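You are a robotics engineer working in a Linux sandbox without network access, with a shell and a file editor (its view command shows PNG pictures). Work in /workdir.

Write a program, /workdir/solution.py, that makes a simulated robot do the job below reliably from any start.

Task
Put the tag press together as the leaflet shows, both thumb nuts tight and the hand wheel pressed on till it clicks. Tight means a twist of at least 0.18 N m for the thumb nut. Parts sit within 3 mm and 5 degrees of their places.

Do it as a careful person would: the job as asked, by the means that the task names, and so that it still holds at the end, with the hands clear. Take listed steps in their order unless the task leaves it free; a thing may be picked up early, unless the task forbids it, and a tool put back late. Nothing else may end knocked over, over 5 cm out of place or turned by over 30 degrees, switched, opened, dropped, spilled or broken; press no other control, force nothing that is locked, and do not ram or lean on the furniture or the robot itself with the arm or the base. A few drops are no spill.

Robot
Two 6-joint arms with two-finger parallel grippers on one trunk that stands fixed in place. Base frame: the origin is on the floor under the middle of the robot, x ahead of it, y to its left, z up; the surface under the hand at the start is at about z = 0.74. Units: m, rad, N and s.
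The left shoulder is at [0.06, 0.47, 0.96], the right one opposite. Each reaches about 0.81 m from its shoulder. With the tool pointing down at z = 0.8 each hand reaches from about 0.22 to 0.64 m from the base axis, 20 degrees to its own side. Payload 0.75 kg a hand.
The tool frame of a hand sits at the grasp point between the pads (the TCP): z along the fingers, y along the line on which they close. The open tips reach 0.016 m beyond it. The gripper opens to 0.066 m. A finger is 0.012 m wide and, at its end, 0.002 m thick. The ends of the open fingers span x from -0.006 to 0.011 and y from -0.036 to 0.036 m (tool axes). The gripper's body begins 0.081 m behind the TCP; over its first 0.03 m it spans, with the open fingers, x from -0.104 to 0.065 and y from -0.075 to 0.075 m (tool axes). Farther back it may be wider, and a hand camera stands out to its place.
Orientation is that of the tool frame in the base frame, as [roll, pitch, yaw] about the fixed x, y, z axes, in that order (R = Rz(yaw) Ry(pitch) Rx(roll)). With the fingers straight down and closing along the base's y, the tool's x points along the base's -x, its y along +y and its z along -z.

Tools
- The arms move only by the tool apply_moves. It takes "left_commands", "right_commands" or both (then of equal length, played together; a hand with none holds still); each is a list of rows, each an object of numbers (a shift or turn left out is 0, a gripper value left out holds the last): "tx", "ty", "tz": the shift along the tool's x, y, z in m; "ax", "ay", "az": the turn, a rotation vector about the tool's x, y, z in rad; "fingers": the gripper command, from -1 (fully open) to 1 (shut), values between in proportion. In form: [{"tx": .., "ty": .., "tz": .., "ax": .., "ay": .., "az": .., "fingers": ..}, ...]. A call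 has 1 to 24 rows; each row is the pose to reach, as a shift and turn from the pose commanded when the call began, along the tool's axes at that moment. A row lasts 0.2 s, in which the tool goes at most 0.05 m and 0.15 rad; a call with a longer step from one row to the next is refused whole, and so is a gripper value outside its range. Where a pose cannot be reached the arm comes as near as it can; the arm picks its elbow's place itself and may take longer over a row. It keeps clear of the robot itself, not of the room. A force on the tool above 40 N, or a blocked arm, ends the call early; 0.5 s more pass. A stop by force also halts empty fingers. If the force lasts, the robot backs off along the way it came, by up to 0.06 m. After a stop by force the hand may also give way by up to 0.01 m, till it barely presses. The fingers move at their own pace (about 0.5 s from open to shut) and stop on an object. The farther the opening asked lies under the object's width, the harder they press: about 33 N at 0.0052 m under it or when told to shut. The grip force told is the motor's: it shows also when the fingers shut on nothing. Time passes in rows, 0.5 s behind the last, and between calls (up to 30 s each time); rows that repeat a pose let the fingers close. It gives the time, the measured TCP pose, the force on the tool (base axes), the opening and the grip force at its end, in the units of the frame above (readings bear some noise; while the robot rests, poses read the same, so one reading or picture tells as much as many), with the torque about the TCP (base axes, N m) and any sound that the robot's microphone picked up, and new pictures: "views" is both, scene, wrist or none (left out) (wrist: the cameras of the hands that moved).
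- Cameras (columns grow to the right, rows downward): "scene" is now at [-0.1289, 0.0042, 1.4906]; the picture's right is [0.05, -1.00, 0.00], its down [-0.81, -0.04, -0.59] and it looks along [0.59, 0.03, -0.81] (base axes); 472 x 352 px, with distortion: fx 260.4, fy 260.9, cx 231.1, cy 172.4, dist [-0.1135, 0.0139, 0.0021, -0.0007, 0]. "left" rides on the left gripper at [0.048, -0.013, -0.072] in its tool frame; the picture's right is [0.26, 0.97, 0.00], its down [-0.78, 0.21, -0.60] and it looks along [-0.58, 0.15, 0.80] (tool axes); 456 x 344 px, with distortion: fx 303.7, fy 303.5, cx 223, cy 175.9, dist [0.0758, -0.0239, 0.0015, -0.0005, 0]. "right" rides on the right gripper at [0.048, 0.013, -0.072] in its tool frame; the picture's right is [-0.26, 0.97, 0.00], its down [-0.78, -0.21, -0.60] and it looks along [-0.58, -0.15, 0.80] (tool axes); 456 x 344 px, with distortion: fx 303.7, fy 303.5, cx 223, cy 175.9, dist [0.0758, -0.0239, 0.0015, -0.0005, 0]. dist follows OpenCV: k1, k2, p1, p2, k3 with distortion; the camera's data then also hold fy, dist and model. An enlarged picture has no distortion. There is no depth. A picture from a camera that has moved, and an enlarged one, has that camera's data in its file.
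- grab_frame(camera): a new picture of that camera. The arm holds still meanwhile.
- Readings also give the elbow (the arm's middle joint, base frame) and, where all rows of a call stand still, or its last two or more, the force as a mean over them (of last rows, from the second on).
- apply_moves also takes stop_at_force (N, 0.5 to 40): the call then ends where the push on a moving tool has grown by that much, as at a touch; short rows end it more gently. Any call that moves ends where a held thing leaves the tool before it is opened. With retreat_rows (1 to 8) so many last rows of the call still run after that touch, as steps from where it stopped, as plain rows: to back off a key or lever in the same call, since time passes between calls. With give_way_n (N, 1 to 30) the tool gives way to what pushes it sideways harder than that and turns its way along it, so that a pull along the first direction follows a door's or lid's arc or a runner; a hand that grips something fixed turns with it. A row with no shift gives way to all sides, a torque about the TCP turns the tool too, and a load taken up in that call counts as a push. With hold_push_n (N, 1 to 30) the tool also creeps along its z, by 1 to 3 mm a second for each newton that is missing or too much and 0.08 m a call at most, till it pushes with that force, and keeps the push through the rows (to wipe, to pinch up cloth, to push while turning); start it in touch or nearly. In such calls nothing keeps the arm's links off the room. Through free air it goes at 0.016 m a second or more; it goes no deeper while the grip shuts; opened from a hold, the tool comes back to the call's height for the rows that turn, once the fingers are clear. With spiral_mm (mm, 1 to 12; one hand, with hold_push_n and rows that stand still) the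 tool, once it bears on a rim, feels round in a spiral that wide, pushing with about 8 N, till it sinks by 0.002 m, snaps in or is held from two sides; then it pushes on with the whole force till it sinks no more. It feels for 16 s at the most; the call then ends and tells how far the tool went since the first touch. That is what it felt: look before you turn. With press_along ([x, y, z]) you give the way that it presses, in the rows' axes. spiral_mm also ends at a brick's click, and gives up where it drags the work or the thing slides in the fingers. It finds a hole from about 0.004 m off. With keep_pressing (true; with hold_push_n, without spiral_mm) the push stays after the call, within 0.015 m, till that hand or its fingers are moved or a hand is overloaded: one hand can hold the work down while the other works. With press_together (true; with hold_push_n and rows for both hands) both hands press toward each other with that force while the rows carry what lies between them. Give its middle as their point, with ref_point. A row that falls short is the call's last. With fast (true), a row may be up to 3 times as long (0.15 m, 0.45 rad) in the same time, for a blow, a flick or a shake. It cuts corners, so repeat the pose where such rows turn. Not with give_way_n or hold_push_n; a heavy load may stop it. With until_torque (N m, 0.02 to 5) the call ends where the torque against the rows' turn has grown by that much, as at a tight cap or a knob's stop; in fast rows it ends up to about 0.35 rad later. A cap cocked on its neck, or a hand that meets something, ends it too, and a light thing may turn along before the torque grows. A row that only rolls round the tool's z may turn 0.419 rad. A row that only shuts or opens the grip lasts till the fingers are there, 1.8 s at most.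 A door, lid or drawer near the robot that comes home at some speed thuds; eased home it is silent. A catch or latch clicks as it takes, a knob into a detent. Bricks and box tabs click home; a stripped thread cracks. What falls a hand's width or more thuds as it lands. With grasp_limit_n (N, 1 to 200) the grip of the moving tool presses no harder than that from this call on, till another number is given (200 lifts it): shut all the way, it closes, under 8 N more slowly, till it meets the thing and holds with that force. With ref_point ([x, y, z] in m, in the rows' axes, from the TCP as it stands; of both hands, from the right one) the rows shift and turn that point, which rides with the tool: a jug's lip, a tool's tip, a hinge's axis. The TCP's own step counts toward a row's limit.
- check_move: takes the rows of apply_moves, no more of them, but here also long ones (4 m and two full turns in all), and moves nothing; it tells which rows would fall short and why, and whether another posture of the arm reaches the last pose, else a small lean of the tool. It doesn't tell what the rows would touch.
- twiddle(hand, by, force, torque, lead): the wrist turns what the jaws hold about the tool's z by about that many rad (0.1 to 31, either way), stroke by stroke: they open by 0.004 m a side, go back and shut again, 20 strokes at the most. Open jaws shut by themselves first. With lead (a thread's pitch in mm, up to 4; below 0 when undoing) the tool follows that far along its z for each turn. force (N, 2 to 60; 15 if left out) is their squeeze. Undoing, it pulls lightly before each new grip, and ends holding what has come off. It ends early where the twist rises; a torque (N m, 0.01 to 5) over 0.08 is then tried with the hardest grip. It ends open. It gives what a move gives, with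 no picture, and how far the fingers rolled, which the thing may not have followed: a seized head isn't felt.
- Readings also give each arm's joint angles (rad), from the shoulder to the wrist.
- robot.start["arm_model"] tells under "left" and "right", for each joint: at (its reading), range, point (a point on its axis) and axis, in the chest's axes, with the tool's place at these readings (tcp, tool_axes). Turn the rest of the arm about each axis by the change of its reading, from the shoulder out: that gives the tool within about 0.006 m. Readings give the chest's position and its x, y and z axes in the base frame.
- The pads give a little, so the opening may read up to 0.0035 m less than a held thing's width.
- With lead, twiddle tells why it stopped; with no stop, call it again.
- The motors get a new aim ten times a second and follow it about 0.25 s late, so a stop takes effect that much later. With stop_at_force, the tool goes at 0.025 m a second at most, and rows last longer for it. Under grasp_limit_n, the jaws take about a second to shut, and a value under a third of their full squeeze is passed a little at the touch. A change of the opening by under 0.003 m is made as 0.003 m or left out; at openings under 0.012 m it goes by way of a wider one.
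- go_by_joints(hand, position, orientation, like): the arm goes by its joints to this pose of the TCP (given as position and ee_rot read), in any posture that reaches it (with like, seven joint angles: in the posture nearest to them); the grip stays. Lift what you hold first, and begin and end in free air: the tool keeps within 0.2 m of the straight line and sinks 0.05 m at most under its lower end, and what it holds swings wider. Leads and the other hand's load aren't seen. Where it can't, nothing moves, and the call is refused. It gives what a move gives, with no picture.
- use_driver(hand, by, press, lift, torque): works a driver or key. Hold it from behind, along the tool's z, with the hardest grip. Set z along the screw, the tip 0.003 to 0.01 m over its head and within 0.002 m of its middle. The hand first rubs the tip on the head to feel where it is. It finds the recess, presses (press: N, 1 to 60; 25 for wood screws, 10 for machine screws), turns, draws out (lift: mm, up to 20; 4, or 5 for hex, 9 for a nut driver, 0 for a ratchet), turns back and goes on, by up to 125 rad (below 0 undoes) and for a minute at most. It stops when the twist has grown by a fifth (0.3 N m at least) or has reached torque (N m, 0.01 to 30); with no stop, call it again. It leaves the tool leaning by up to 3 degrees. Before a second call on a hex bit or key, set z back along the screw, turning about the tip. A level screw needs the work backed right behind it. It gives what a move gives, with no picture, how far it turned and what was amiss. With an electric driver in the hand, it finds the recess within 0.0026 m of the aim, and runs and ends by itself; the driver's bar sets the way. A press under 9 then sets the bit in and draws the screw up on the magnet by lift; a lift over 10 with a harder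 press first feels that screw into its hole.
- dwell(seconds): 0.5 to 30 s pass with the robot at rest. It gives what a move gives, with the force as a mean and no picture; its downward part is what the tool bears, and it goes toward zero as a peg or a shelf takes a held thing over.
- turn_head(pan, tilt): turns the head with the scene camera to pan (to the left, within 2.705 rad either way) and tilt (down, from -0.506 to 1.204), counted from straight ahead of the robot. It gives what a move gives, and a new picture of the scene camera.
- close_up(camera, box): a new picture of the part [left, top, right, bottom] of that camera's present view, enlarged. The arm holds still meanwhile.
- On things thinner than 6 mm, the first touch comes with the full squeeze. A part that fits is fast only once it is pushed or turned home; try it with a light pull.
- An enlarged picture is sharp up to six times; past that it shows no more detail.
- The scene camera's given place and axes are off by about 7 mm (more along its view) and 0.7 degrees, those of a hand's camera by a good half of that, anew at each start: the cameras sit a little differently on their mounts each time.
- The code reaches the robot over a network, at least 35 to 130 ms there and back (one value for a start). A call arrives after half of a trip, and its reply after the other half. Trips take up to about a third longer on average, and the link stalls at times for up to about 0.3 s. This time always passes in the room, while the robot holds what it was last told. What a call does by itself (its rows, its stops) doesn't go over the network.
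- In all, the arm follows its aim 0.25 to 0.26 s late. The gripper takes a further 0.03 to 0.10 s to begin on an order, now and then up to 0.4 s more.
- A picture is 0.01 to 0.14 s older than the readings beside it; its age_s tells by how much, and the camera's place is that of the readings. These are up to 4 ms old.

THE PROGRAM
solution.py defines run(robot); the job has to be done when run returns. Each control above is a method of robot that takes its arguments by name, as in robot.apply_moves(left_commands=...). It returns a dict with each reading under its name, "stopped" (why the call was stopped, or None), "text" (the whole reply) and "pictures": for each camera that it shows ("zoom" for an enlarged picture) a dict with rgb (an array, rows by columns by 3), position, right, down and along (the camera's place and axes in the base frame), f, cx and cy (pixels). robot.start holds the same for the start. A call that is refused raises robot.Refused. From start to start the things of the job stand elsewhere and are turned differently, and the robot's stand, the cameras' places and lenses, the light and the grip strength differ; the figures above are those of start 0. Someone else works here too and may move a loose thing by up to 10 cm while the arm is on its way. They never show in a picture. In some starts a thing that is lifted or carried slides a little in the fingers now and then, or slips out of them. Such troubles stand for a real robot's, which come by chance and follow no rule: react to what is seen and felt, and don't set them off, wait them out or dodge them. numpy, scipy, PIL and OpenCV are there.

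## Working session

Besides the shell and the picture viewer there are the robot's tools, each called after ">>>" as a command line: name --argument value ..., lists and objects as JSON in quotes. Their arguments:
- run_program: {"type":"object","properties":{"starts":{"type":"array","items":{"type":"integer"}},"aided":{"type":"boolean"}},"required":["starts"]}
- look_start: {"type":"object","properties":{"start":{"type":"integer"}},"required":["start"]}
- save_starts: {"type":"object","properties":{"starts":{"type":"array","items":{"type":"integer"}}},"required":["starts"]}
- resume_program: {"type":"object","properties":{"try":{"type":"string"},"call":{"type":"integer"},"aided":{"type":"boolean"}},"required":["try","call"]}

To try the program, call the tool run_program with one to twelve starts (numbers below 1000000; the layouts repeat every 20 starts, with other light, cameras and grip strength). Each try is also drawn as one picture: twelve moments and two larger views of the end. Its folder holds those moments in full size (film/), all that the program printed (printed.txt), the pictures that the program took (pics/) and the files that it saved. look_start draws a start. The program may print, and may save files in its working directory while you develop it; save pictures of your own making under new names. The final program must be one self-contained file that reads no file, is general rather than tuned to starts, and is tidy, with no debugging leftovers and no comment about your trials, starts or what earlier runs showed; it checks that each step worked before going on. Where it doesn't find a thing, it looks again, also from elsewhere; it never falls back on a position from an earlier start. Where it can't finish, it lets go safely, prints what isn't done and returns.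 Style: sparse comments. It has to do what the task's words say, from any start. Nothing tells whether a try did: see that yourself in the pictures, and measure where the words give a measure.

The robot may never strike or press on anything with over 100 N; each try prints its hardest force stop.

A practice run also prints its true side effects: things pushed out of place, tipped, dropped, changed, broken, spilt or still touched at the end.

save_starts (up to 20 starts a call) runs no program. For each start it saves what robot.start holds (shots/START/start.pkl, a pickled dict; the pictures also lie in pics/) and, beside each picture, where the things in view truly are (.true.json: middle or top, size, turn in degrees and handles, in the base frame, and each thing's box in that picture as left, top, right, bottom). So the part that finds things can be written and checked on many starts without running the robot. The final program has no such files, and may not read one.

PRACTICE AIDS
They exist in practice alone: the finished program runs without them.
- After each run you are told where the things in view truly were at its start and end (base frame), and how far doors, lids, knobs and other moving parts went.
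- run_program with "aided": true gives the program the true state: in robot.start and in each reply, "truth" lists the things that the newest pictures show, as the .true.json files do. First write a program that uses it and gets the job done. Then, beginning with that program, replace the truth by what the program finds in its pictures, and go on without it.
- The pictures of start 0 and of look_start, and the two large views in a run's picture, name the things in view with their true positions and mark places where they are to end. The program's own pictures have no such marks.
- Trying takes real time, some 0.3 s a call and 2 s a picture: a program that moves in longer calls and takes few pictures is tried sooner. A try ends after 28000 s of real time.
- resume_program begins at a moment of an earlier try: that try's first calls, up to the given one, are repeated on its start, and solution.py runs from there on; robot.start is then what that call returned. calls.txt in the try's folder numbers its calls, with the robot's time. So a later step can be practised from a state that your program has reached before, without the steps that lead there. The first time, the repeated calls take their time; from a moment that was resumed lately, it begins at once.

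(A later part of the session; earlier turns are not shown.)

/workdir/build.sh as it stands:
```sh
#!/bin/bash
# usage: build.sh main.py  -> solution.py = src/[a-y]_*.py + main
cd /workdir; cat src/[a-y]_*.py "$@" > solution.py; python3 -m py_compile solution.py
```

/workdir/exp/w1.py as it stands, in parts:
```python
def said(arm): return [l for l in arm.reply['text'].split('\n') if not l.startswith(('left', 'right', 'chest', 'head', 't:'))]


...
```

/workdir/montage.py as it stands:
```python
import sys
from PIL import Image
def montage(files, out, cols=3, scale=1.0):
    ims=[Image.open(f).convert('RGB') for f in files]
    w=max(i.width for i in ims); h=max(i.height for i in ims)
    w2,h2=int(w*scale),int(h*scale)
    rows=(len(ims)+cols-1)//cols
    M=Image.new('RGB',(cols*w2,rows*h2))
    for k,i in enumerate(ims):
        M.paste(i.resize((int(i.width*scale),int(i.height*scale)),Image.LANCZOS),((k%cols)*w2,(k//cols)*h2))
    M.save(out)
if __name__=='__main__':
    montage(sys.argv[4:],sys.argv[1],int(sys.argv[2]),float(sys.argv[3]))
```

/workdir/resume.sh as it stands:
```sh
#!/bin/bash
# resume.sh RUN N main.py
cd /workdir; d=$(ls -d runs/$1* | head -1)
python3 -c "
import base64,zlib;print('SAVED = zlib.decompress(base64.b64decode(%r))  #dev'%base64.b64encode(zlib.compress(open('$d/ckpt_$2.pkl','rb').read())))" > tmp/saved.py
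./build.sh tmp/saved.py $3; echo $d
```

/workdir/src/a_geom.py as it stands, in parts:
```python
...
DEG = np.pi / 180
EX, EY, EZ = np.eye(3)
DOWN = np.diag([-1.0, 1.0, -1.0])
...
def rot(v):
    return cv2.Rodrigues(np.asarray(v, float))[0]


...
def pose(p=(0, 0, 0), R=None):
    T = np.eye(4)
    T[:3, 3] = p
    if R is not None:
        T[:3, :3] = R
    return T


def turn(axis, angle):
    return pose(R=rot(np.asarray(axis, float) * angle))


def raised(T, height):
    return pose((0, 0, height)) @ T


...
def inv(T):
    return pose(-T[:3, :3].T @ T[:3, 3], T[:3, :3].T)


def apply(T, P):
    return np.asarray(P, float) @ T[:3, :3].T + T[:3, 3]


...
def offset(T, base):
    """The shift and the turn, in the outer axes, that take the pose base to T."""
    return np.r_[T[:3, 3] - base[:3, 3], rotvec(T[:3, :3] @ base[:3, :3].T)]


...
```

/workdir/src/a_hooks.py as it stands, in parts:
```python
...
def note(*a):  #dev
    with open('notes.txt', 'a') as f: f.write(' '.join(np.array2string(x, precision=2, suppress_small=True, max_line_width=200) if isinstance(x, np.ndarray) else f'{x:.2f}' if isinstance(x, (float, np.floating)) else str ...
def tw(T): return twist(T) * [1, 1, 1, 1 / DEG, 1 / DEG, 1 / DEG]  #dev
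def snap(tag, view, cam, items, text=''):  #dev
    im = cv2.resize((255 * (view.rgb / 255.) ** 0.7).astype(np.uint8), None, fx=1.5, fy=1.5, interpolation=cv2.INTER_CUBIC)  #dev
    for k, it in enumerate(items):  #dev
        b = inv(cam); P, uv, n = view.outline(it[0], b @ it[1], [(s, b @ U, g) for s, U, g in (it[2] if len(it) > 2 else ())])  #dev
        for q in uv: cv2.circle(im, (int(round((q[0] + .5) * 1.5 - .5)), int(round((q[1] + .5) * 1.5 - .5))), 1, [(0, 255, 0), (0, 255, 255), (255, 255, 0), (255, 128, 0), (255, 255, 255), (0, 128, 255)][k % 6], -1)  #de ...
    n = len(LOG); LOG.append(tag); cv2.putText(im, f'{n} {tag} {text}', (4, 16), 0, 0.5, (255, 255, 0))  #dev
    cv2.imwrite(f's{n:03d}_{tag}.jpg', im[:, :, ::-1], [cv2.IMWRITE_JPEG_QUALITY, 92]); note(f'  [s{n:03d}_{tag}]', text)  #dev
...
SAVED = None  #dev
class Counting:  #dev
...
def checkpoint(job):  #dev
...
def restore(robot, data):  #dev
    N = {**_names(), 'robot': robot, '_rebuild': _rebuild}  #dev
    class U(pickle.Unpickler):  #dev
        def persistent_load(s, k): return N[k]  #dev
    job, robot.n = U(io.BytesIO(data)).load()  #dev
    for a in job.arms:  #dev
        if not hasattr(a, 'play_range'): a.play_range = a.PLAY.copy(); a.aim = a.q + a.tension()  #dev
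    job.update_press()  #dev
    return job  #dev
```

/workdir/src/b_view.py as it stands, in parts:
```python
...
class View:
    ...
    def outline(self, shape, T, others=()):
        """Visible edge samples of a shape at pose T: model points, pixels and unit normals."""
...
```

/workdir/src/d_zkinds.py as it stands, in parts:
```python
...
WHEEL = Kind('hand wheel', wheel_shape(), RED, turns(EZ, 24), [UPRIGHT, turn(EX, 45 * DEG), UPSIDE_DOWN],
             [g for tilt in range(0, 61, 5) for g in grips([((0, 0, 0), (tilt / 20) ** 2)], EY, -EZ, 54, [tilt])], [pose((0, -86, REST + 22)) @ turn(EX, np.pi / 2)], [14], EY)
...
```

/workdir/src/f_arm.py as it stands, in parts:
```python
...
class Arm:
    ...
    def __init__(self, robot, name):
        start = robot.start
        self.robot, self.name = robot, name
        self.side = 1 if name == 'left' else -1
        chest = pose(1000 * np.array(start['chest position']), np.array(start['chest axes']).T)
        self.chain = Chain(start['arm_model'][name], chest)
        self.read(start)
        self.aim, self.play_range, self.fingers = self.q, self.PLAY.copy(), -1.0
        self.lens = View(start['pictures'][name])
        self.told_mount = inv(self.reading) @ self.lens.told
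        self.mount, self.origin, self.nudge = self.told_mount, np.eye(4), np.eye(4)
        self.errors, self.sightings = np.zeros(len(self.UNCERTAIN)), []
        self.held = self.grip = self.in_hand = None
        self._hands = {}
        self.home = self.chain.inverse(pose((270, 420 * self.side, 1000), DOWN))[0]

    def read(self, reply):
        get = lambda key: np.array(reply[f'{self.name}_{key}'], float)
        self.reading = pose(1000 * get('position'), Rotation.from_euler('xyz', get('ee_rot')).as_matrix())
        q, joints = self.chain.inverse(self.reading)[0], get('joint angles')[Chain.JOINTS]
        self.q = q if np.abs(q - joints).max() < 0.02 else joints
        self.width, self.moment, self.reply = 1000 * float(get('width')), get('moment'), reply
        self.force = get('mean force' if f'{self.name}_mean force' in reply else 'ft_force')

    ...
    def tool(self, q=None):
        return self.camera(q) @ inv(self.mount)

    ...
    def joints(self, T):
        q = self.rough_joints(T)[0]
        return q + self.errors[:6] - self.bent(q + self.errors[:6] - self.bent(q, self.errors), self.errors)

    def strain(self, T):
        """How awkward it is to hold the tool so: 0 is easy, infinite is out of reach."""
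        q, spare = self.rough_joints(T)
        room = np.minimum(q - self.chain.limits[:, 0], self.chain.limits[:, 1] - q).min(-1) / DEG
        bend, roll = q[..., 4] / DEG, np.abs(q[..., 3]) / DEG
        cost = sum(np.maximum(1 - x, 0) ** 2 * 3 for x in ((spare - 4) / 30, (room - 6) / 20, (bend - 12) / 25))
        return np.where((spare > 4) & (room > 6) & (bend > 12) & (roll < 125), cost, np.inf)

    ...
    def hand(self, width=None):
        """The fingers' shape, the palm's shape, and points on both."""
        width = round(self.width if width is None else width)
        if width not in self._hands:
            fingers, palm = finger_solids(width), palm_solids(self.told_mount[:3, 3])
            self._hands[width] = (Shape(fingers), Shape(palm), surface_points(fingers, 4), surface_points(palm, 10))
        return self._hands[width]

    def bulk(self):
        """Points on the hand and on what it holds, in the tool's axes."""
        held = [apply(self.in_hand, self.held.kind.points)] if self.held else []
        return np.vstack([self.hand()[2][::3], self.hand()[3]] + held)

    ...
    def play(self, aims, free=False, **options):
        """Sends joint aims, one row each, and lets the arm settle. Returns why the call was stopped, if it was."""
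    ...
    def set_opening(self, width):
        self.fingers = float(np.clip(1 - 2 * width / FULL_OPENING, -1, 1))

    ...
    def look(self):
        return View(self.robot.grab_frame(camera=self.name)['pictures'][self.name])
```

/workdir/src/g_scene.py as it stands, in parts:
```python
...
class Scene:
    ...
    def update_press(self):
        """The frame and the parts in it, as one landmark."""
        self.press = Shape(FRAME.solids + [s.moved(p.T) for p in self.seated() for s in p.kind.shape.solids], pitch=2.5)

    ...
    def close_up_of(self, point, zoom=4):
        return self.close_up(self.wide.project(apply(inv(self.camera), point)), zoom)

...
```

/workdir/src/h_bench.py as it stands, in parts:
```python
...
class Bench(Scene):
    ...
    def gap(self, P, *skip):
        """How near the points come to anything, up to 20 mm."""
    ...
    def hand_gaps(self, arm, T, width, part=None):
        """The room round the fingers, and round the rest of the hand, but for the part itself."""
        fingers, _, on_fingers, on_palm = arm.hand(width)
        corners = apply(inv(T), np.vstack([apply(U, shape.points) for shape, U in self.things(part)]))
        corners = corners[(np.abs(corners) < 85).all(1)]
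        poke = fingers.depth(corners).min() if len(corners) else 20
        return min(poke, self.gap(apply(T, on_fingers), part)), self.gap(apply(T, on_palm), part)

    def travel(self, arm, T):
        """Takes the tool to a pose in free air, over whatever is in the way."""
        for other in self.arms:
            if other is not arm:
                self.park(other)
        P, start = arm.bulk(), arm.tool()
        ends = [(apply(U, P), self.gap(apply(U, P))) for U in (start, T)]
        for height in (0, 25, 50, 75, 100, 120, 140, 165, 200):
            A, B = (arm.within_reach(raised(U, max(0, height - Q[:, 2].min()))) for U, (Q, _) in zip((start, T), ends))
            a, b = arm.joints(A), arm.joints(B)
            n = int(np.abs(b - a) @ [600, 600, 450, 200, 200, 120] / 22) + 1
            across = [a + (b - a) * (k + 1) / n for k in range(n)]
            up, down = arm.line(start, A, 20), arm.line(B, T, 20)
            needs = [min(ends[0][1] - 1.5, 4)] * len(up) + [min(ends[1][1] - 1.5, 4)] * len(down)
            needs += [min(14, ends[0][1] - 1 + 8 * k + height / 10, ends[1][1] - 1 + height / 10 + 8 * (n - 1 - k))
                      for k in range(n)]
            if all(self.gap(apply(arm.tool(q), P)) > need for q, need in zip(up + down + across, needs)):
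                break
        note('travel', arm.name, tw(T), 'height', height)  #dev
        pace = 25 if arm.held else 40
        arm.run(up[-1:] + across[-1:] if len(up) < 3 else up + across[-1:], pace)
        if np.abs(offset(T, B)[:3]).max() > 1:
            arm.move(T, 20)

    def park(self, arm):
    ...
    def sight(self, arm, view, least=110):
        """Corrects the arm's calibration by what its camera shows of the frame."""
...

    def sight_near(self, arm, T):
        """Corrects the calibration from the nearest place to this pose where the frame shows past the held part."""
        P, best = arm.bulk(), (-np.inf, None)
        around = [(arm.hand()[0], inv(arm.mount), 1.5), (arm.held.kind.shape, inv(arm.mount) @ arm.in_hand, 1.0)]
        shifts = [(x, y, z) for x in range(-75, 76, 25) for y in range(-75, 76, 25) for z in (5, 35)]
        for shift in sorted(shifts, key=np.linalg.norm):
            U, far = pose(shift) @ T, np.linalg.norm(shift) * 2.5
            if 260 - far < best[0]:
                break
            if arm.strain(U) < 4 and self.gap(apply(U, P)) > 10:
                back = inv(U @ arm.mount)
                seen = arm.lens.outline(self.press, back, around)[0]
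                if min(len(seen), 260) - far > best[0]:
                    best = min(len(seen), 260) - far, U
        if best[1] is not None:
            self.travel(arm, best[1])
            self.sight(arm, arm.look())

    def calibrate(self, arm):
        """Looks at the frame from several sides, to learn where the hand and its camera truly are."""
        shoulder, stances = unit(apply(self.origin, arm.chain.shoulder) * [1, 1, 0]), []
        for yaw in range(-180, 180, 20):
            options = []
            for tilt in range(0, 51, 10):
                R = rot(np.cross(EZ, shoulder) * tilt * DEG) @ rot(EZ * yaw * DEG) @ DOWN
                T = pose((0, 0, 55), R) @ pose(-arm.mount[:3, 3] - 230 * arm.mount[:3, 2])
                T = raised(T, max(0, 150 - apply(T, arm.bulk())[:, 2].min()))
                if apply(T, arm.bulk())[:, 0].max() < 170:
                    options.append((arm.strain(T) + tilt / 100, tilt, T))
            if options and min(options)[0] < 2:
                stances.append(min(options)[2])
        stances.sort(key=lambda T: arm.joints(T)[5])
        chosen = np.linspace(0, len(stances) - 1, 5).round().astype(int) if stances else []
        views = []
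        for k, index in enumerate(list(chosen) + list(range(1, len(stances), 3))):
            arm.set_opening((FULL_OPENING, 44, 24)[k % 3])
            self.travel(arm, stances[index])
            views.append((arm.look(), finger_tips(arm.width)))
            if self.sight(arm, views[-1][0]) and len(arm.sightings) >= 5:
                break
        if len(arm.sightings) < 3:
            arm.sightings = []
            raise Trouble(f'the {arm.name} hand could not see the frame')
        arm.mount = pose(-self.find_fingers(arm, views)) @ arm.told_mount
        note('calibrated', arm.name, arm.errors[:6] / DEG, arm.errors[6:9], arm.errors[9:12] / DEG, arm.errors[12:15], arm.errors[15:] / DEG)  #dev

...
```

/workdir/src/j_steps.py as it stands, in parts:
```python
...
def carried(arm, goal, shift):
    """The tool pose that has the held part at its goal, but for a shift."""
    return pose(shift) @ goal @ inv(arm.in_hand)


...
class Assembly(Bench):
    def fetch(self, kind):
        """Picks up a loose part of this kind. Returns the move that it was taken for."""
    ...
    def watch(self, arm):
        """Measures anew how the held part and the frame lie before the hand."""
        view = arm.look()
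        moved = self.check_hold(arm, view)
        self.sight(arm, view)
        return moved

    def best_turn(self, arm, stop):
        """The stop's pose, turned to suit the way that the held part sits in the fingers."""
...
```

```bash
cd /workdir && cat src/i_plan.py src/j_steps.py exp/m1.py exp/n3.py exp/w1.py devlib.py
```

```text
# ---------------------------------------------------------------- choosing hands and grips

def viewing(tool, T):
    """One tool pose or many, drawn back and aside till the camera has a part at T in full view."""
    seen = np.einsum('...ji,...j->...i', tool[..., :3, :3], T[:3, 3] - tool[..., :3, 3])
    view = tool.copy()
    view[..., :3, 3] += tool[..., :3, 0] * (np.clip(seen[..., :1], -25, 25) + 22) - 55 * tool[..., :3, 2]
    return view


def opening(width, seated):
    return min(width + (6 if seated else 11), FULL_OPENING)


class Stop:
    """A pose that a part may be taken from or brought to, with the cost of each hand, grip and twin there."""

    def __init__(self, bench, part, T, role, tools=None, arms=None, slack=0.0):
        self.bench, self.part, self.T, self.role, self.arms = bench, part, T, role, arms or bench.arms
        self.slack = slack
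        kind = part.kind
        self.tools = T @ (kind.tools if tools is None else tools)
        self.cost = np.full((len(self.arms),) + self.tools.shape[:2], np.inf)
        self.checked = np.zeros(self.cost.shape, bool)
        for a, arm in enumerate(self.arms):
            lowest = (self.tools[..., 2, :3] @ arm.hand(30)[1].points.T).min(-1) + self.tools[..., 2, 3]
            tilt = np.arccos(np.clip(self.tools[..., :3, 2] @ (kind.way if role == 'seat' else -EZ), -1, 1)) / DEG
            use = (lowest > -3) & (tilt < 66)
            if use.any():
                strain = np.max([arm.strain(U) for U in self.way(self.tools[use])], 0)
                self.cost[a][use] = strain + (tilt[use] / 60) ** 2

    def way(self, H):
        """The tool poses that go with gripping there."""
        kind = self.part.kind
        if self.role != 'seat':
            return [H, raised(H, 20), viewing(H, self.T)]
        return [pose(-kind.way * d) @ H for d in np.linspace(0, kind.rims[0] + 12, 4)]

    def check(self, a, g, t, width):
        """Adds what the hand would come near to the cost. Returns whether that was known already."""
        if self.checked[a, g, t]:
            return True
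        self.checked[a, g, t] = True
        arm, H, seated = self.arms[a], self.tools[g, t], self.role == 'seat'
        own = self.part.kind.shape.depth(apply(inv(self.T) @ H, arm.hand(width)[3])).min()
        fingers, palm = 20, own + 1
        for k, U in enumerate(self.way(H)):
            looking = not seated and k == 2
            f, p = self.bench.hand_gaps(arm, U, FULL_OPENING if looking else opening(width, seated), self.part)
            fingers, palm = min(fingers, f - 6 * looking), min(palm, p - 4 * looking)
            if fingers < 0.4 - self.slack or palm < 3.5 - self.slack:
                self.cost[a, g, t] = np.inf
                return False
        self.cost[a, g, t] += 3 * max(1 - fingers / 5, 0) ** 2 + 3 * max(1 - palm / 14, 0) ** 2
        return False


def free_spots(bench, part, lies):
    """Poses in which the part could be put down on the board."""
    kind, found = part.kind, []
    for x in (-122, -70, -15, 40):
        for y in range(-200, 201, 40):
            for lie in lies:
                for yaw in kind.yaws(lie, 30):
                    T = pose((x, y, 0)) @ turn(EZ, yaw) @ lie
                    P = apply(T, kind.points[::3]) * [1, 1, 0.2] + [0, 0, 12]
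                    under = (np.abs(P[:, :2] - BOARD_MIDDLE) < BOARD_HALF - 4).all()
                    if under and bench.gap(P, part) > 11:
                        found.append(T)
    return found


def best_route(start, between, goals):
    """The cheapest chain of moves from start to a goal, each as (from, to, arm, grip), and its cost."""
    grips = start.part.kind.grips
    extra = np.array([g.cost for g in grips]) + 2.5
    stops = [start] + between + goals
    costs = np.array([s.cost.min(-1) for s in stops])
    while True:
        reached, trail, best = np.r_[0, np.full(len(stops) - 1, np.inf)], [], (np.inf, 0, 0)
        for hop in range(4 if between else 1):
            reached[1 + len(between):] = np.inf
            taken = (reached[:, None, None] + costs + extra).reshape(len(stops), -1)
            brought = taken.min(0) + costs.reshape(len(stops), -1)
            trail.append((brought.argmin(1), taken.argmin(0)))
            reached = np.r_[np.inf, brought.min(1)[1:]]
            goal = 1 + len(between) + reached[1 + len(between):].argmin()
            best = min(best, (reached[goal], hop, goal))
        total, hop, to = best
        if not np.isfinite(total):
            return [], total
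        route, known = [], True
        for hold, source in trail[hop::-1]:
            a, g = divmod(hold[to], len(grips))
            for k in (to, source[hold[to]]):
                known &= stops[k].check(a, g, stops[k].cost[a, g].argmin(), grips[g].width)
                costs[k, a, g] = stops[k].cost[a, g].min()
            route.insert(0, (stops[source[hold[to]]], stops[to], a, g))
            to = source[hold[to]]
        if known:
            return route, total


class Move:
    """One part to be carried by one hand to a seat or to a spot on the way."""

    def __init__(self, route, cost):
        start, self.to, a, g = route[0]
        self.part, self.arm, self.cost, self.hops = start.part, start.arms[a], cost, len(route)
        self.grip, self.tool = self.part.kind.grips[g], start.tools[g, start.cost[a, g].argmin()]


class Planner:
    """Plans for one part; what lies round its seats and spots is worked out once."""

    def __init__(self, bench, part):
        self.bench, self.part, self.between = bench, part, None
        taken = [p.seat for p in bench.seated() if p.kind is part.kind]
        self.goals = [Stop(bench, part, T, 'seat') for k, T in enumerate(part.kind.seats) if k not in taken]

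    def plan(self, stay=None, direct=False):
        part, kind = self.part, self.part.kind
        start = Stop(self.bench, part, part.T, 'start')
        if stay:
            q = stay.rough_joints(viewing(start.tools, part.T))[0]
            start.cost += 1.0
            start.cost[self.bench.arms.index(stay)] -= np.exp(-np.abs(q - stay.q).max(-1) / (12 * DEG))
        route, cost = best_route(start, [], self.goals)
        if cost > 9 and not direct:
            if self.between is None:
                flat, _ = kind.levelled(part.T)
                lies = kind.lies[:1] if abs(flat[2, 3] - kind.lies[0][2, 3]) < 0.1 and flat[2, 2] > 0 else kind.lies[:3]
                self.between = [Stop(self.bench, part, T, 'spot') for T in free_spots(self.bench, part, lies)]
            route, cost = best_route(start, self.between, self.goals)
        return Move(route, cost) if route else None


def best_sweep(bench, nut):
    """The hand, and its poses 10 degrees apart, that make the longest easy stroke on a nut."""
    best = -np.inf, None, None
    for arm in bench.arms:
        for tilt in range(-50, 51, 5):
            grip = Grip((0, 0, NUT_GRIP), FLATS, rot(FLATS * tilt * DEG) @ -EZ, 27).T
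            tools = np.array([nut.T @ turn(EZ, -a * DEG) @ grip for a in range(0, 720, 10)])
            strain = np.maximum(arm.strain(tools), arm.strain(raised(tools, 20)))
            smooth = np.abs(np.diff(arm.rough_joints(tools)[0], axis=0)).max(1) < 30 * DEG
            for first in range(0, 36, 3):
                for last in range(first + 6, first + 34, 3):
                    if smooth[first:last].all() and strain[first:last + 1].max() < 5:
                        merit = np.log(last - first) - abs(tilt) / 60 - strain[first:last + 1].max() / 8
                        if merit > best[0]:
                            best = merit, arm, tools[first:last + 1]
    return best[1:]


# ---------------------------------------------------------------- the steps of the job

def carried(arm, goal, shift):
    """The tool pose that has the held part at its goal, but for a shift."""
    return pose(shift) @ goal @ inv(arm.in_hand)


def distance(arm, goal, way):
    return (goal - arm.tool() @ arm.in_hand)[:3, 3] @ way


class Assembly(Bench):
    def fetch(self, kind):
        """Picks up a loose part of this kind. Returns the move that it was taken for."""
        planners = [Planner(self, p) for p in self.parts if p.kind is kind and p.seat is None]
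        options = [(move.cost, k, move) for k, move in enumerate(p.plan() for p in planners) if move]
        if not options:
            raise Trouble(f'no {kind.name} is in sight and in reach')
        _, k, move = min(options)
        for looks in range(4):
            arm, part = move.arm, move.part
            note('PLAN', kind.name, arm.name, move.cost, move.hops, move.to.role, tw(move.to.T)[:3], 'grip', tw(move.grip.T), 'tool', tw(move.tool))  #dev
            if not arm.sightings:
                self.calibrate(arm)
            arm.set_opening(FULL_OPENING)
            self.travel(arm, viewing(move.tool, part.T))
            self.track_frame()
            self.locate(arm, part)
            move = planners[k].plan(stay=arm)
            if not move:
                break
            change = np.abs(arm.joints(viewing(move.tool, part.T)) - arm.q).max()
            if move.arm is arm and (change < 20 * DEG or looks):
                self.grasp(move)
                return move
        raise Trouble(f'no grip was found for the {kind.name}')

    def grasp(self, move):
        arm, part, grip = move.arm, move.part, move.grip
        on_part = inv(part.T) @ move.tool
        self.travel(arm, backed(move.tool, 28))
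        self.locate(arm, part, known=True)
        tool = part.T @ on_part
        if np.linalg.norm(tool[:3, 3] - move.tool[:3, 3]) > 6:
            raise Trouble(f'the {part.kind.name} has moved')
        arm.open_to(opening(grip.width, False))
        for back in (18, 10, 4, 0):
            arm.move(raised(backed(tool, back), 0.7), 5)
        miss = twist(inv(tool) @ arm.tool())
        arm.open_to(0)
        note('GRASP', part.kind.name, 'miss', tw(screw(miss)), 'after', tw(inv(tool) @ arm.tool()), 'width', arm.width, grip.width, arm.reply[f'{arm.name}_grip_force'])  #dev
        if not -5.5 < arm.width - grip.width < 2.5:
            arm.open_to(opening(grip.width, False))
            arm.move(backed(tool, 40))
            raise Trouble(f'the fingers missed the {part.kind.name}')
        self.parts.remove(part)
        arm.held, arm.grip = part, grip
        arm.in_hand = inv(on_part @ screw(twist(inv(tool) @ arm.tool()) * [1, 0, 1, 0, 1, 0]))
        arm.move(raised(tool, 22), 7)
        self.check_hold(arm, arm.look())

    def watch(self, arm):
        """Measures anew how the held part and the frame lie before the hand."""
        view = arm.look()
        moved = self.check_hold(arm, view)
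        self.sight(arm, view)
        return moved

    def best_turn(self, arm, stop):
        """The stop's pose, turned to suit the way that the held part sits in the fingers."""
        twins = arm.held.kind.twins
        again = Stop(self, arm.held, stop.T, stop.role, (twins @ inv(arm.in_hand))[None], [arm], slack=2.0)
        cost = again.cost[0, 0]
        while np.isfinite(cost.min()) and not again.check(0, 0, cost.argmin(), arm.grip.width):
            pass
        return stop.T @ twins[cost.argmin()] if np.isfinite(cost.min()) else None

    def let_go(self, arm, T, seated):
        part = arm.held
        arm.ease()
        arm.held, part.T = None, T
        self.parts.append(part)
        arm.open_to(opening(arm.grip.width, seated))

    def put_down(self, arm, T):
        self.travel(arm, carried(arm, T, 20 * EZ))
        self.watch(arm)
        self.feed(arm, T, -EZ, [])
        self.let_go(arm, T, False)
        arm.move(backed(arm.tool(), 30), 7)

    def feed(self, arm, goal, way, rims, shift=0):
        """Takes the held part along its way, past one rim after the other. Returns how far short it was held up."""
        kind = arm.held.kind
        for rim in rims + [0]:
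            # a brass block has to pass the end of the steel roller
            aside = 1.5 * np.sign(goal[1, 3]) * EY if kind is BLOCK and rims and rim < 15 else 0 * way
            for mark in (rim + 4.5, rim - 4.5):
                while (short := distance(arm, goal, way)) > mark + 2.7:
                    step = mark if short < mark + 16 else short - 12
                    for force in (None, 3 * way + aside):
                        arm.move(carried(arm, goal, shift + aside * 0.5 - way * step), 4, force)
                        note('    feed', step, force is not None, offset(arm.tool() @ arm.in_hand, goal) * [1, 1, 1, 57.3, 57.3, 57.3], arm.force)  #dev
                        if distance(arm, goal, way) < step + 2.7 + (step > mark):
                            break
                    else:
                        return distance(arm, goal, way)
        return distance(arm, goal, way)

    def insert(self, arm, goal):
        """Brings the held part to its seat; where it is held up, it is lifted and aimed anew."""
        kind = arm.held.kind
        way, across = kind.way, align(-EZ, kind.way)[:, :2]
        self.sight_near(arm, carried(arm, goal, -way * (kind.rims[0] + 20)))
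        self.travel(arm, carried(arm, goal, -way * (kind.rims[0] + 20)))
        arm.move(carried(arm, goal, -way * (kind.rims[0] + 12)), 4)
        self.watch(arm)
        misses, nearest, shift = 0, np.inf, 0
        while (short := self.feed(arm, goal, way, kind.rims, shift)) > 1.7:
            misses, nearest = (0, short) if short < nearest - 3 else (misses + 1, nearest)
            if misses > 12:
                raise Trouble(f'the {kind.name} does not go in')
            note('  held up', short, misses)  #dev
            shift = across @ (0.6 * np.sqrt(misses) * np.array([np.cos(2.4 * misses), np.sin(2.4 * misses)]))
            arm.move(carried(arm, goal, shift - way * (short + 11)), 4, 0 * way)
            if misses % 3 == 0:
                self.watch(arm)
        self.watch(arm)
        note('  home', offset(arm.tool() @ arm.in_hand, goal) * [1, 1, 1, 57.3, 57.3, 57.3])  #dev

    def inspect(self, arm, part):
        """Looks how far a part is off its seat."""
        view = arm.look()
        self.sight(arm, view)
        shot, cam = self.shot(arm, view, self.things(part)), arm.camera()
        fit = search(shot, part.kind.shape, [part.T], 14, spread(2.5, 3), keep=3)[0]
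        off = offset(fit.T, part.T)
        snap('inspect', view, cam, [(part.kind.shape, fit.T, shot[2])], f'{fit.score:.2f} {fit.count} {(off * [1, 1, 1, 57, 57, 57]).round(1)}')  #dev
        return fit

    def fit_part(self, kind):
        move = self.fetch(kind)
        arm, part = move.arm, move.part
        goal = self.best_turn(arm, move.to)
        if goal is None:
            raise Trouble(f'the {kind.name} sits badly in the fingers')
        if move.to.role != 'seat':
            self.put_down(arm, goal)
            return
        self.insert(arm, goal)
        self.let_go(arm, goal, True)
        arm.move(pose(-kind.way * 12) @ arm.tool(), 4)
        arm.move(pose(-kind.way * max(kind.rims[0], 20)) @ goal @ inv(arm.in_hand), 8)
        part.seat = next(k for k, T in enumerate(kind.seats) if T is move.to.T)
        self.inspect(arm, part)


def run(robot):
    robot = Counting(robot)
    if SAVED:
        job = restore(robot, SAVED)
    else:
        job = Assembly(robot)
        for arm in job.arms:
            job.park(arm)
        job.set_origin(job.find_frame())
        job.survey()
    try:
        for kind in KINDS[:6]:
            for _ in range(6):
                if sum(p.kind is kind for p in job.seated()) < len(kind.seats):
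                    checkpoint(job)
                    note('=====', kind.name)
                    job.fit_part(kind)
    except Trouble as e:
        print(e)
    checkpoint(job)


def run(robot):
    robot = Counting(robot)
    job = restore(robot, SAVED)
    for a in job.arms: a.play_range = a.PLAY.copy()
    job.arms[1].aim = job.arms[1].q + job.arms[1].tension()
    job.fit_part(NUT)
    checkpoint(job)
    nut = next(p for p in job.seated() if p.kind is NUT)
    arm, tools = best_sweep(job, nut)
    note('SWEEP', arm.name, len(tools), tw(tools[0]))
    on_nut = inv(nut.T) @ tools
    arm.set_opening(46)
    job.travel(arm, viewing(tools[0], nut.T))
    job.locate(arm, nut, known=True)
    job.travel(arm, backed(tools[0], 25))
    job.locate(arm, nut, known=True)
    T = pose(nut.T[:3, 3], rot(EZ * yaw_of(nut.T)))
    note('NUT', tw(T))
    n = len(tools); drop = PITCH / 36
    for k in range(40):
        way = [raised(T, -drop * i) @ on_nut[i] for i in range(n)]
        if k: arm.run([arm.joints(arm.within_reach(raised(T, 0.5) @ U)) for U in on_nut[-2::-1]], 40)
        else: arm.move(way[0], 6)
        e0 = tw(inv(way[0]) @ arm.tool())
        arm.open_to(0)
        e1 = tw(inv(way[0]) @ arm.tool()); w = arm.width
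        stopped = arm.play(arm.rows_along(arm.aims_for([arm.joints(arm.within_reach(U)) for U in way[1:]], -2 * EZ), 40), until_torque=0.3)
        turned = yaw_of(arm.tool() @ inv(way[-1])) / DEG
        note('stroke', k, T[2, 3], 'before', e0[:3], 'shut', e1[:3], w, 'end', tw(inv(way[-1]) @ arm.tool()), arm.force, arm.moment, arm.width, stopped)
        if stopped: break
        arm.open_to(46)
        T = raised(T, -drop * (n - 1))
        if T[2, 3] < 116: T[2, 3] = 116
    print(arm.reply['text'][:1500])
    checkpoint(job)
    for k in range(12):
        U = arm.tool(); U = T @ turn(EZ, -4 * DEG) @ inv(T) @ U
        arm.play(arm.rows_along([arm.aim + arm.joints(U) - arm.q], 5))
        note('more', yaw_of(arm.tool()) / DEG, arm.force, arm.moment, arm.width, [l for l in arm.reply['text'].split('\n') if not l.startswith(('left', 'right', 'chest', 'head', 't:'))])
    arm.ease(); arm.open_to(46); arm.move(backed(arm.tool(), 30))
    job.locate(arm, nut, known=True); note('NUT', tw(nut.T))


def said(arm): return [l for l in arm.reply['text'].split('\n') if not l.startswith(('left', 'right', 'chest', 'head', 't:'))]


def run(robot):
    robot = Counting(robot)
    job = restore(robot, SAVED)
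    checkpoint(job)
    move = job.fetch(WHEEL)
    arm = move.arm
    goal = job.best_turn(arm, move.to); way = EY
    job.sight_near(arm, carried(arm, goal, -way * 40))
    job.travel(arm, carried(arm, goal, -way * 40))
    arm.move(carried(arm, goal, -way * 30), 4)
    job.watch(arm)
    W = arm.tool() @ arm.in_hand
    v = job.close_up_of(W[:3, 3] + 20 * EY, 6); snap('side', v, job.camera, [(WHEEL.shape, W), (job.press, WORLD)]); snap('side', v, job.camera, [])
    pickle.dump((v, job.camera, W), open('side.pkl', 'wb'))
    checkpoint(job)
    for k in range(6):
        for d in (22, 17, 12, 7):
            arm.move(carried(arm, goal, -way * d), 4, 0 * way)
            note('  feed', d, offset(arm.tool() @ arm.in_hand, goal) * [1, 1, 1, 57.3, 57.3, 57.3], arm.force, said(arm))
        arm.move(carried(arm, goal, -way * 7), 4, 4 * way)
        note('  push', d, offset(arm.tool() @ arm.in_hand, goal) * [1, 1, 1, 57.3, 57.3, 57.3], arm.force, said(arm))
        W = arm.tool() @ arm.in_hand
        v = job.close_up_of(W[:3, 3] + 20 * EY, 6); snap('side', v, job.camera, [])
        job.watch(arm)
        if k == 2: break
        arm.move(carried(arm, goal, -way * 28), 4, 0 * way)
    checkpoint(job)
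import glob,pickle,sys,json
for f in sorted(glob.glob('/workdir/src/[a-y]_*.py')):
    exec(compile(open(f).read(),f,'exec'),globals())
np.set_printoptions(precision=2,suppress=True,linewidth=200)
def draw(view,items,s=2,gain=1.0):
    im=cv2.resize(np.clip(view.rgb*gain,0,255).astype(np.uint8),None,fx=s,fy=s,interpolation=cv2.INTER_CUBIC)
    cols=[(0,255,0),(0,255,255),(255,255,0),(255,128,0),(255,255,255),(0,128,255)]
    for k,it in enumerate(items):
        P,uv,n=view.outline(it[0],it[1],it[2] if len(it)>2 else ())
        for q in uv: cv2.circle(im,(int(round((q[0]+.5)*s-.5)),int(round((q[1]+.5)*s-.5))),1 if s>1.6 else 0,cols[k%6],-1)
    return im
def tile(ims,cols,out='tmp/a.png'):
    h=max(i.shape[0] for i in ims); w=max(i.shape[1] for i in ims)
    M=np.zeros((h*((len(ims)+cols-1)//cols),w*cols,3),np.uint8)
    for k,i in enumerate(ims): M[k//cols*h:][:i.shape[0],k%cols*w:][:,:i.shape[1]]=i
    cv2.imwrite(out,M[:,:,::-1])
def plot(series,w=600,h=220,title='',lines=True):
    im=np.full((h,w,3),255,np.uint8)
    X=np.concatenate([np.asarray(s[0],float) for s in series]); Y=np.concatenate([np.asarray(s[1],float) for s in series])
    x0,x1,y0,y1=X.min(),X.max()+1e-9,Y.min(),Y.max()+1e-9
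    P=lambda x,y:(int(45+(x-x0)/(x1-x0)*(w-55)),int(h-18-(y-y0)/(y1-y0)*(h-30)))
    for y in np.linspace(y0,y1,5): cv2.line(im,P(x0,y),P(x1,y),(225,225,225)); cv2.putText(im,f'{y:.2f}',(0,P(x0,y)[1]+4),0,0.35,(0,0,0))
    for x in np.linspace(x0,x1,5): cv2.line(im,P(x,y0),P(x,y1),(225,225,225)); cv2.putText(im,f'{x:.2f}',(P(x,y0)[0]-18,h-4),0,0.35,(0,0,0))
    for k,s in enumerate(series):
        c=[(0,0,220),(220,0,0),(0,150,0),(200,120,0),(150,0,150),(0,150,150)][k%6]; pts=[P(a,b) for a,b in zip(s[0],s[1])]
        if lines and (len(s)<3): cv2.polylines(im,[np.array(pts)],False,c)
        for p in pts: cv2.circle(im,p,2,c,-1)
    cv2.putText(im,title,(50,12),0,0.45,(0,0,0)); return im
def lastrun(): return sorted(glob.glob('/workdir/runs/*'))[-1]
def load(run,n,start=None):
    d=glob.glob(f'/workdir/runs/{run}*')[0]
    class R: pass
    return restore(R,open(f'{d}/ckpt_{n}.pkl','rb').read())
```

```bash
cd /workdir && ls runs | tail -5; ls runs/022*/ | head -30; tail -12 runs/022*/notes.txt | cut -c1-220; cat show.sh
```

```text
018_start1
019_start1
020_start1
021_start1
022_start1
calls.txt
ckpt_390.pkl
film
film.png
notes.txt
pics
printed.txt
s000_sight.jpg
s001_locate.jpg
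s002_locate.jpg
s003_hold.jpg
s004_hold.jpg
s005_sight.jpg
s006_side.jpg
s007_side.jpg
side.pkl
solution.py
  locate 0.66 475 other 0.67 476 True
  [s001_locate] 0.66 472 [ -0.3  -0.1   0.1  -0.1   1.3 -13.3]
travel right [-128.33  -50.64   57.54  -35.7  -171.31   -1.68] height 0
  [s002_locate] 0.55 430 [-0.2 -0.5  0.1 -0.1  0.1  2.4]
GRASP hand wheel miss [-0.56  0.98 -1.21 -0.09  0.14  0.16] after [-0.53  1.08 -1.21 -0.09  0.14  0.16] width 52.60 54 30.00
  [s003_hold] 0.55 0.55 417 [ 0.  -0.   0.9 -0.3  0.7 -0. ]
travel right [  -0.1  -135.78   84.18  -72.3    72.67   66.91] height 75
travel right [  -0.1  -135.78   79.18  -72.3    72.67   66.91] height 0
  [s004_hold] 0.57 0.58 416 [ 0.  -0.  -0.   0.3 -0.1  0.1]
  [s005_sight] 0.73 133 [-0.6 -2.1 -6.2  0.8  0.2 -0.3]
  [s006_side] 
  [s007_side] 
#!/bin/bash
# show.sh run from to [cols] [scale]
d=$(ls -d /workdir/runs/$1* | head -1); f=""
for i in $(seq $2 $3); do f="$f $(ls $d/s$(printf %03d $i)_*.jpg 2>/dev/null)"; done
python3 /workdir/montage.py /workdir/tmp/a.png ${4:-3} ${5:-0.75} $f
```

```bash
cd /workdir && ./show.sh 022 4 7 2 1.0
```

```text
(no output)
```

View /workdir/tmp/a.png

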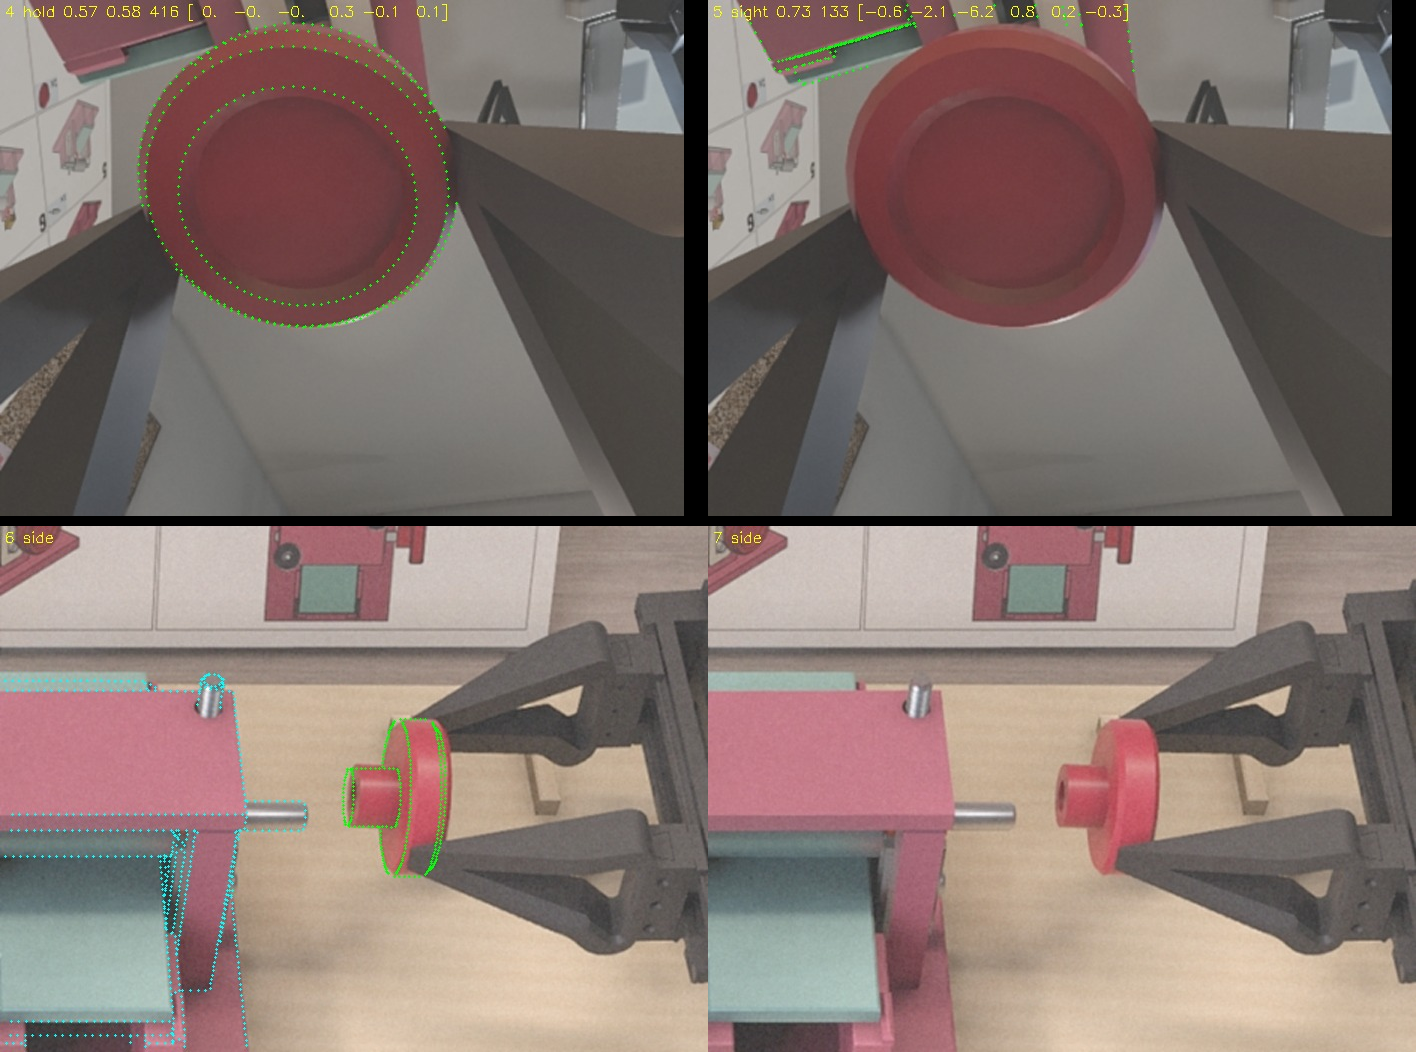

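```bash
cd /workdir && python3 - <<'E'
import re
s=open('src/h_bench.py').read()
old=s[s.index("    def sight_near"):s.index("    def calibrate(self, arm)")]
new='''    def sight_near(self, arm, T):
        """Corrects the calibration from the nearest place to this pose where the frame shows past the held part."""
        P, best = arm.bulk(), (-np.inf, None)
        around = [(arm.hand()[0], inv(arm.mount), 1.5), (arm.held.kind.shape, inv(arm.mount) @ arm.in_hand, 1.0)]
        steps = [(np.array([x, y, z]), a) for x in range(-75, 76, 25) for y in range(-75, 76, 25) for z in (5, 35) for a in (0, 22)]
        for far, shift, lean in sorted((2.5 * np.linalg.norm(s) + 3 * a, tuple(s), a) for s, a in steps):
            U = pose(shift) @ T @ turn(EY, lean * DEG)
            if 260 - far < best[0]:
                break
            if arm.strain(U) < 4 and self.gap(apply(U, P)) > 10:
                seen = min(len(arm.lens.outline(self.press, inv(U @ arm.mount), around)[0]), 260)
                if seen > 110 and seen - far > best[0]:
                    best = seen - far, U
        note('sight_near', best[0], best[1] is not None and tw(inv(T) @ best[1]))  #dev
        if best[1] is not None:
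            self.travel(arm, best[1])
            self.sight(arm, arm.look())

'''
s=s.replace(old,new)
s=s.replace("""            if other is not arm:
                self.park(other)""","""            if other is not arm and not other.busy:
                self.park(other)""")
open('src/h_bench.py','w').write(s)
s=open('src/f_arm.py').read()
s=s.replace("""        self._hands = {}
""","""        self._hands, self.busy = {}, False
""")
open('src/f_arm.py','w').write(s)
s=open('src/a_hooks.py').read()
s=s.replace("""    job.update_press()  #dev""","""        if not hasattr(a, 'busy'): a.busy = False  #dev
    job.update_press()  #dev""")
s+='''def said(arm): return [l for l in arm.reply['text'].split('\\n') if not l.startswith(('left', 'right', 'chest', 'head', 't:'))]  #dev
def dg(x): return x * [1, 1, 1, 57.3, 57.3, 57.3]  #dev
'''
open('src/a_hooks.py','w').write(s)
E
cat > exp/w2.py <<'E'


def steady_board(job, arm):
    options = []
    for x in (-110, -60, -10):
        for y in (130, 180, 230):
            for yaw in range(-180, 180, 30):
                T = pose((x, y, 16), rot(EZ * yaw * DEG) @ DOWN)
                options.append((arm.strain(T) + abs(arm.joints(T)[5]) / 10 + y / 300, len(options), T))
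    T = next(T for c, _, T in sorted(options) if min(job.hand_gaps(arm, raised(T, 15), 0)) > 10)
    arm.set_opening(0)
    job.travel(arm, raised(T, 20))
    arm.move(raised(T, 3), 6)
    arm.move(T, 4, -20 * EZ)
    note('steady', tw(T), tw(arm.tool()), arm.force)
    arm.busy = True


def side(job, arm):
    W = arm.tool() @ arm.in_hand
    v = job.close_up_of(W[:3, 3] + 20 * EY, 6); snap('side', v, job.camera, [])


def run(robot):
    robot = Counting(robot)
    job = restore(robot, SAVED)
    move = job.fetch(WHEEL)
    arm = move.arm
    goal = job.best_turn(arm, move.to); way = EY
    job.sight_near(arm, carried(arm, goal, -way * 40))
    job.travel(arm, carried(arm, goal, -way * 40))
    arm.move(carried(arm, goal, -way * 30), 4)
    job.watch(arm)
    side(job, arm)
    arm.busy = True
    steady_board(job, job.arms[0])
    job.goal = goal
    checkpoint(job)
    for k in range(3):
        for d in (22, 17, 12, 7):
            arm.move(carried(arm, goal, -way * d), 4, 0 * way)
            note('  feed', d, dg(offset(arm.tool() @ arm.in_hand, goal)), arm.force, said(arm))
        arm.move(carried(arm, goal, -way * 7), 4, 4 * way)
        note('  push', d, dg(offset(arm.tool() @ arm.in_hand, goal)), arm.force, said(arm))
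        side(job, arm)
        job.watch(arm)
        arm.move(carried(arm, goal, -way * 28), 4, 0 * way)
    arm.move(carried(arm, goal, -way * 19), 4)
    arm.play([arm.aim], hold_push_n=10, spiral_mm=5)
    note('  spiral', dg(offset(arm.tool() @ arm.in_hand, goal)), arm.force, said(arm), list(arm.reply))
    side(job, arm)
    job.watch(arm)
    checkpoint(job)
E
./resume.sh 016_start1 390 exp/w2.py
```

```text
runs/016_start1
```

>>> resume_program --try "016_start1" --call 390

```text
start 1: the program ran to its end; ended at 692 s after 53 calls; force stops 1, the hardest at 44 N; side effects: tp wheel is still touched; picture: runs/023_start1/film.png
truly, at the start (base frame, m): forked bearing middle [0.366, 0.05, 0.772], turned 28.0 degrees; brass pressure block middle [0.474, -0.292, 0.755], turned 138.0 degrees; forked bearing middle [0.344, 0.156, 0.772], turned 52.0 degrees; brass pressure block middle [0.384, -0.317, 0.755], turned -168.0 degrees; black roller middle [0.415, 0.115, 0.76], turned 0.0 degrees; steel roller middle [0.475, 0.105, 0.76], turned 1.0 degrees; press bed plate middle [0.54, 0.122, 0.76], turned 0.0 degrees; press bridge middle [0.538, -0.22, 0.76], turned -90.0 degrees; thumb nut middle [0.317, -0.298, 0.754], turned 127.0 degrees; thumb nut middle [0.325, -0.232, 0.754], turned 172.0 degrees; hand wheel middle [0.317, -0.108, 0.76], turned -110.0 degrees; tag press frame middle [0.45, -0.06, 0.807], turned -90.0 degrees; tag press board middle [0.44, -0.06, 0.748], turned -90.0 degrees; tea towel middle [0.643, 0.377, 0.762], its own corners [[0.779, 0.391, 0.741], [0.659, 0.439, 0.741], [0.516, 0.293, 0.741], [0.623, 0.431, 0.77]], 20% lying open; tag press leaflet middle [0.702, -0.048, 0.873], turned -90.0 degrees
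truly, at the end (base frame, m): forked bearing middle [0.452, -0.101, 0.796], turned -89.0 degrees; brass pressure block middle [0.451, -0.015, 0.835], turned -89.0 degrees; forked bearing middle [0.451, -0.015, 0.796], turned -89.0 degrees; brass pressure block middle [0.452, -0.101, 0.835], turned -89.0 degrees; black roller middle [0.451, -0.059, 0.785], turned -179.0 degrees; steel roller middle [0.452, -0.067, 0.821], turned 1.0 degrees; press bed plate middle [0.456, -0.058, 0.803], turned 91.0 degrees; press bridge middle [0.451, -0.058, 0.85], turned -89.0 degrees; thumb nut middle [0.318, -0.297, 0.754], turned 127.0 degrees; thumb nut middle [0.326, -0.231, 0.754], turned 172.0 degrees; hand wheel middle [0.454, -0.136, 0.821], turned 0.0 degrees; tag press frame middle [0.451, -0.058, 0.807], turned -89.0 degrees; tag press board middle [0.441, -0.059, 0.748], turned -90.0 degrees; tag press leaflet middle [0.702, -0.048, 0.873], turned -90.0 degrees; tea towel middle [0.643, 0.377, 0.762], its own corners [[0.779, 0.391, 0.741], [0.659, 0.439, 0.741], [0.516, 0.293, 0.741], [0.623, 0.431, 0.77]], 20% lying open
```

```bash
cd /workdir && tail -n +7 runs/023*/notes.txt | cut -c1-330
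```

```text
travel right [-128.4   -50.85   57.6   -38.45 -170.75   -1.79] height 0
  [s002_locate] 0.53 410 [ 0.  -0.7 -0.9 -0.   0.  -3.7]
GRASP hand wheel miss [ 0.03 -0.57 -0.68 -0.24  0.01  0.18] after [ 0.24 -0.81 -0.55 -0.24  0.01  0.18] width 52.20 54 30.00
  [s003_hold] 0.57 0.57 410 [ 0.4 -0.   0.2  0.1  0.7  0. ]
sight_near 105.50 [-4.99 -0.   -0.38 -0.   22.    0.  ]
travel right [  -0.02 -134.51   83.72  -88.25   88.16   54.76] height 75
  [s004_sight] 0.51 193 [ 0.9 -2.  -6.8 -0.5 -0.9 -1. ]
travel right [  -0.02 -134.51   78.72  -72.52   72.44   67.21] height 0
  [s005_hold] 0.58 0.58 409 [ 0.  -0.   0.   0.2  0.   0. ]
  [s006_side] 
travel left [-110.    130.     36.     90.    155.88    0.  ] height 0
steady [-110.    130.     16.     90.    155.88    0.  ] [-109.08  128.63   15.5    89.74  155.5    -0.03] [ 0.68 -1.83 36.94]
CHECKPOINT 415 t 650.20 cpu 5.43 23:35:40
  feed 22 [  0.72 -23.06  -0.86  -0.24  -0.1   -0.  ] [-5.25 -1.98  3.68] []
  feed 17 [  0.54 -17.76  -0.98   0.18   0.22  -0.08] [-6.01 -2.24  4.41] []
  feed 12 [  0.93 -13.57  -0.04   0.26   0.4   -0.14] [ 1.2  -1.66 -4.7 ] []
  feed 7 [ 0.66 -8.28  0.47  0.12  0.02 -0.24] [-0.34 -0.85 -4.44] []
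  push 7 [-0.34 -4.61  0.99 -0.08 -0.5   0.41] [-1.18 -2.55 -5.22] []
  [s007_side] 
  [s008_hold] 0.57 0.57 409 [ 0. -0.  0. -0. -0.  0.]
  feed 22 [ -0.99 -23.02  -0.53   0.16   0.39   0.05] [-0.46 -1.29 -5.26] []
  feed 17 [ -0.55 -16.72   0.52   0.15   0.07   0.12] [-1.93 -1.4  -4.34] []
  feed 12 [  0.14 -12.95   0.52   0.03  -0.06   0.01] [-5.66 -2.63  4.28] []
  feed 7 [ 0.04 -8.25  0.25  0.04  0.1  -0.05] [-5.68 -2.73  4.07] []
  push 7 [-1.03 -4.62  0.59  0.19  0.39  0.12] [-2.27 -2.73  2.58] []
  [s009_side] 
  [s010_hold] 0.58 0.58 409 [ 0. -0.  0.  0.  0.  0.]
  feed 22 [ -0.77 -22.2   -0.14  -0.04  -0.05   0.14] [-0.71 -0.91 -5.38] []
  feed 17 [ -0.27 -17.71   0.82   0.14  -0.18   0.15] [-4.97 -2.19  3.57] []
  feed 12 [  0.33 -13.94  -0.07   0.14  -0.02  -0.03] [-6.28 -3.86  4.71] []
  feed 7 [ 0.23 -8.43  0.05  0.03 -0.05  0.04] [-5.9  -2.98  4.78] []
  push 7 [-1.1  -3.5   0.61  0.29  0.26  0.14] [-1.04 -2.32  2.52] []
  [s011_side] 
  [s012_hold] 0.58 0.58 409 [ 0.  0. -0.  0. -0.  0.]
stopped right stopped in row 3 (left hand): the force on the tool passed its limit at 44 N (the readings are from after the stop); the commanded pose is now the measured one
  spiral [ 2.86 -0.19  1.09 -0.89  0.03 -0.17] [-5.09 -8.48 -1.76] ['the right tool went since the first touch: [0.0012, 0.0009, -0.0011]', 'stops so far: 1, the hardest at 44 N', 'stopped in row 3 (left hand): the force on the tool passed its limit at 44 N (the readings are from after the stop); the commanded pose is now the me
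  [s013_side] 
  [s014_hold] 0.57 0.56 409 [ 0.   0.  -0.  -0.1  0.   0. ]
CHECKPOINT 443 t 692.10 cpu 6.88 23:39:11
```

```bash
cd /workdir && python3 montage.py tmp/a.png 3 0.75 runs/023*/s00{4,6,7,9}_*.jpg runs/023*/s01{1,3}_*.jpg; grep spiral runs/023*/notes.txt | cut -c330-1200; cat runs/023*/printed.txt; tail -5 runs/023*/calls.txt | cut -c1-300
```

```text
easured one'] ['stopped', 'text', 't', 'left_position', 'left_ee_rot', 'left_ft_force', 'left_mean force', 'left_moment', 'left_width', 'left_grip_force', 'left_joint angles', 'left_elbow', 'right_position', 'right_ee_rot', 'right_ft_force', 'right_mean force', 'right_moment', 'right_width', 'right_grip_force', 'right_joint angles', 'right_elbow', "right joints allow a turn about the tool's z of", 'the right tool went since the first touch', 'chest position', 'chest axes', 'head pan, tilt', 'stops so far', 'stopped in row 3 (left hand)', 'pictures']
439 683.5 s apply_moves
440 685.3 s apply_moves
441 692.1 s apply_moves
442 692.2 s close_up
443 692.3 s grab_frame
```

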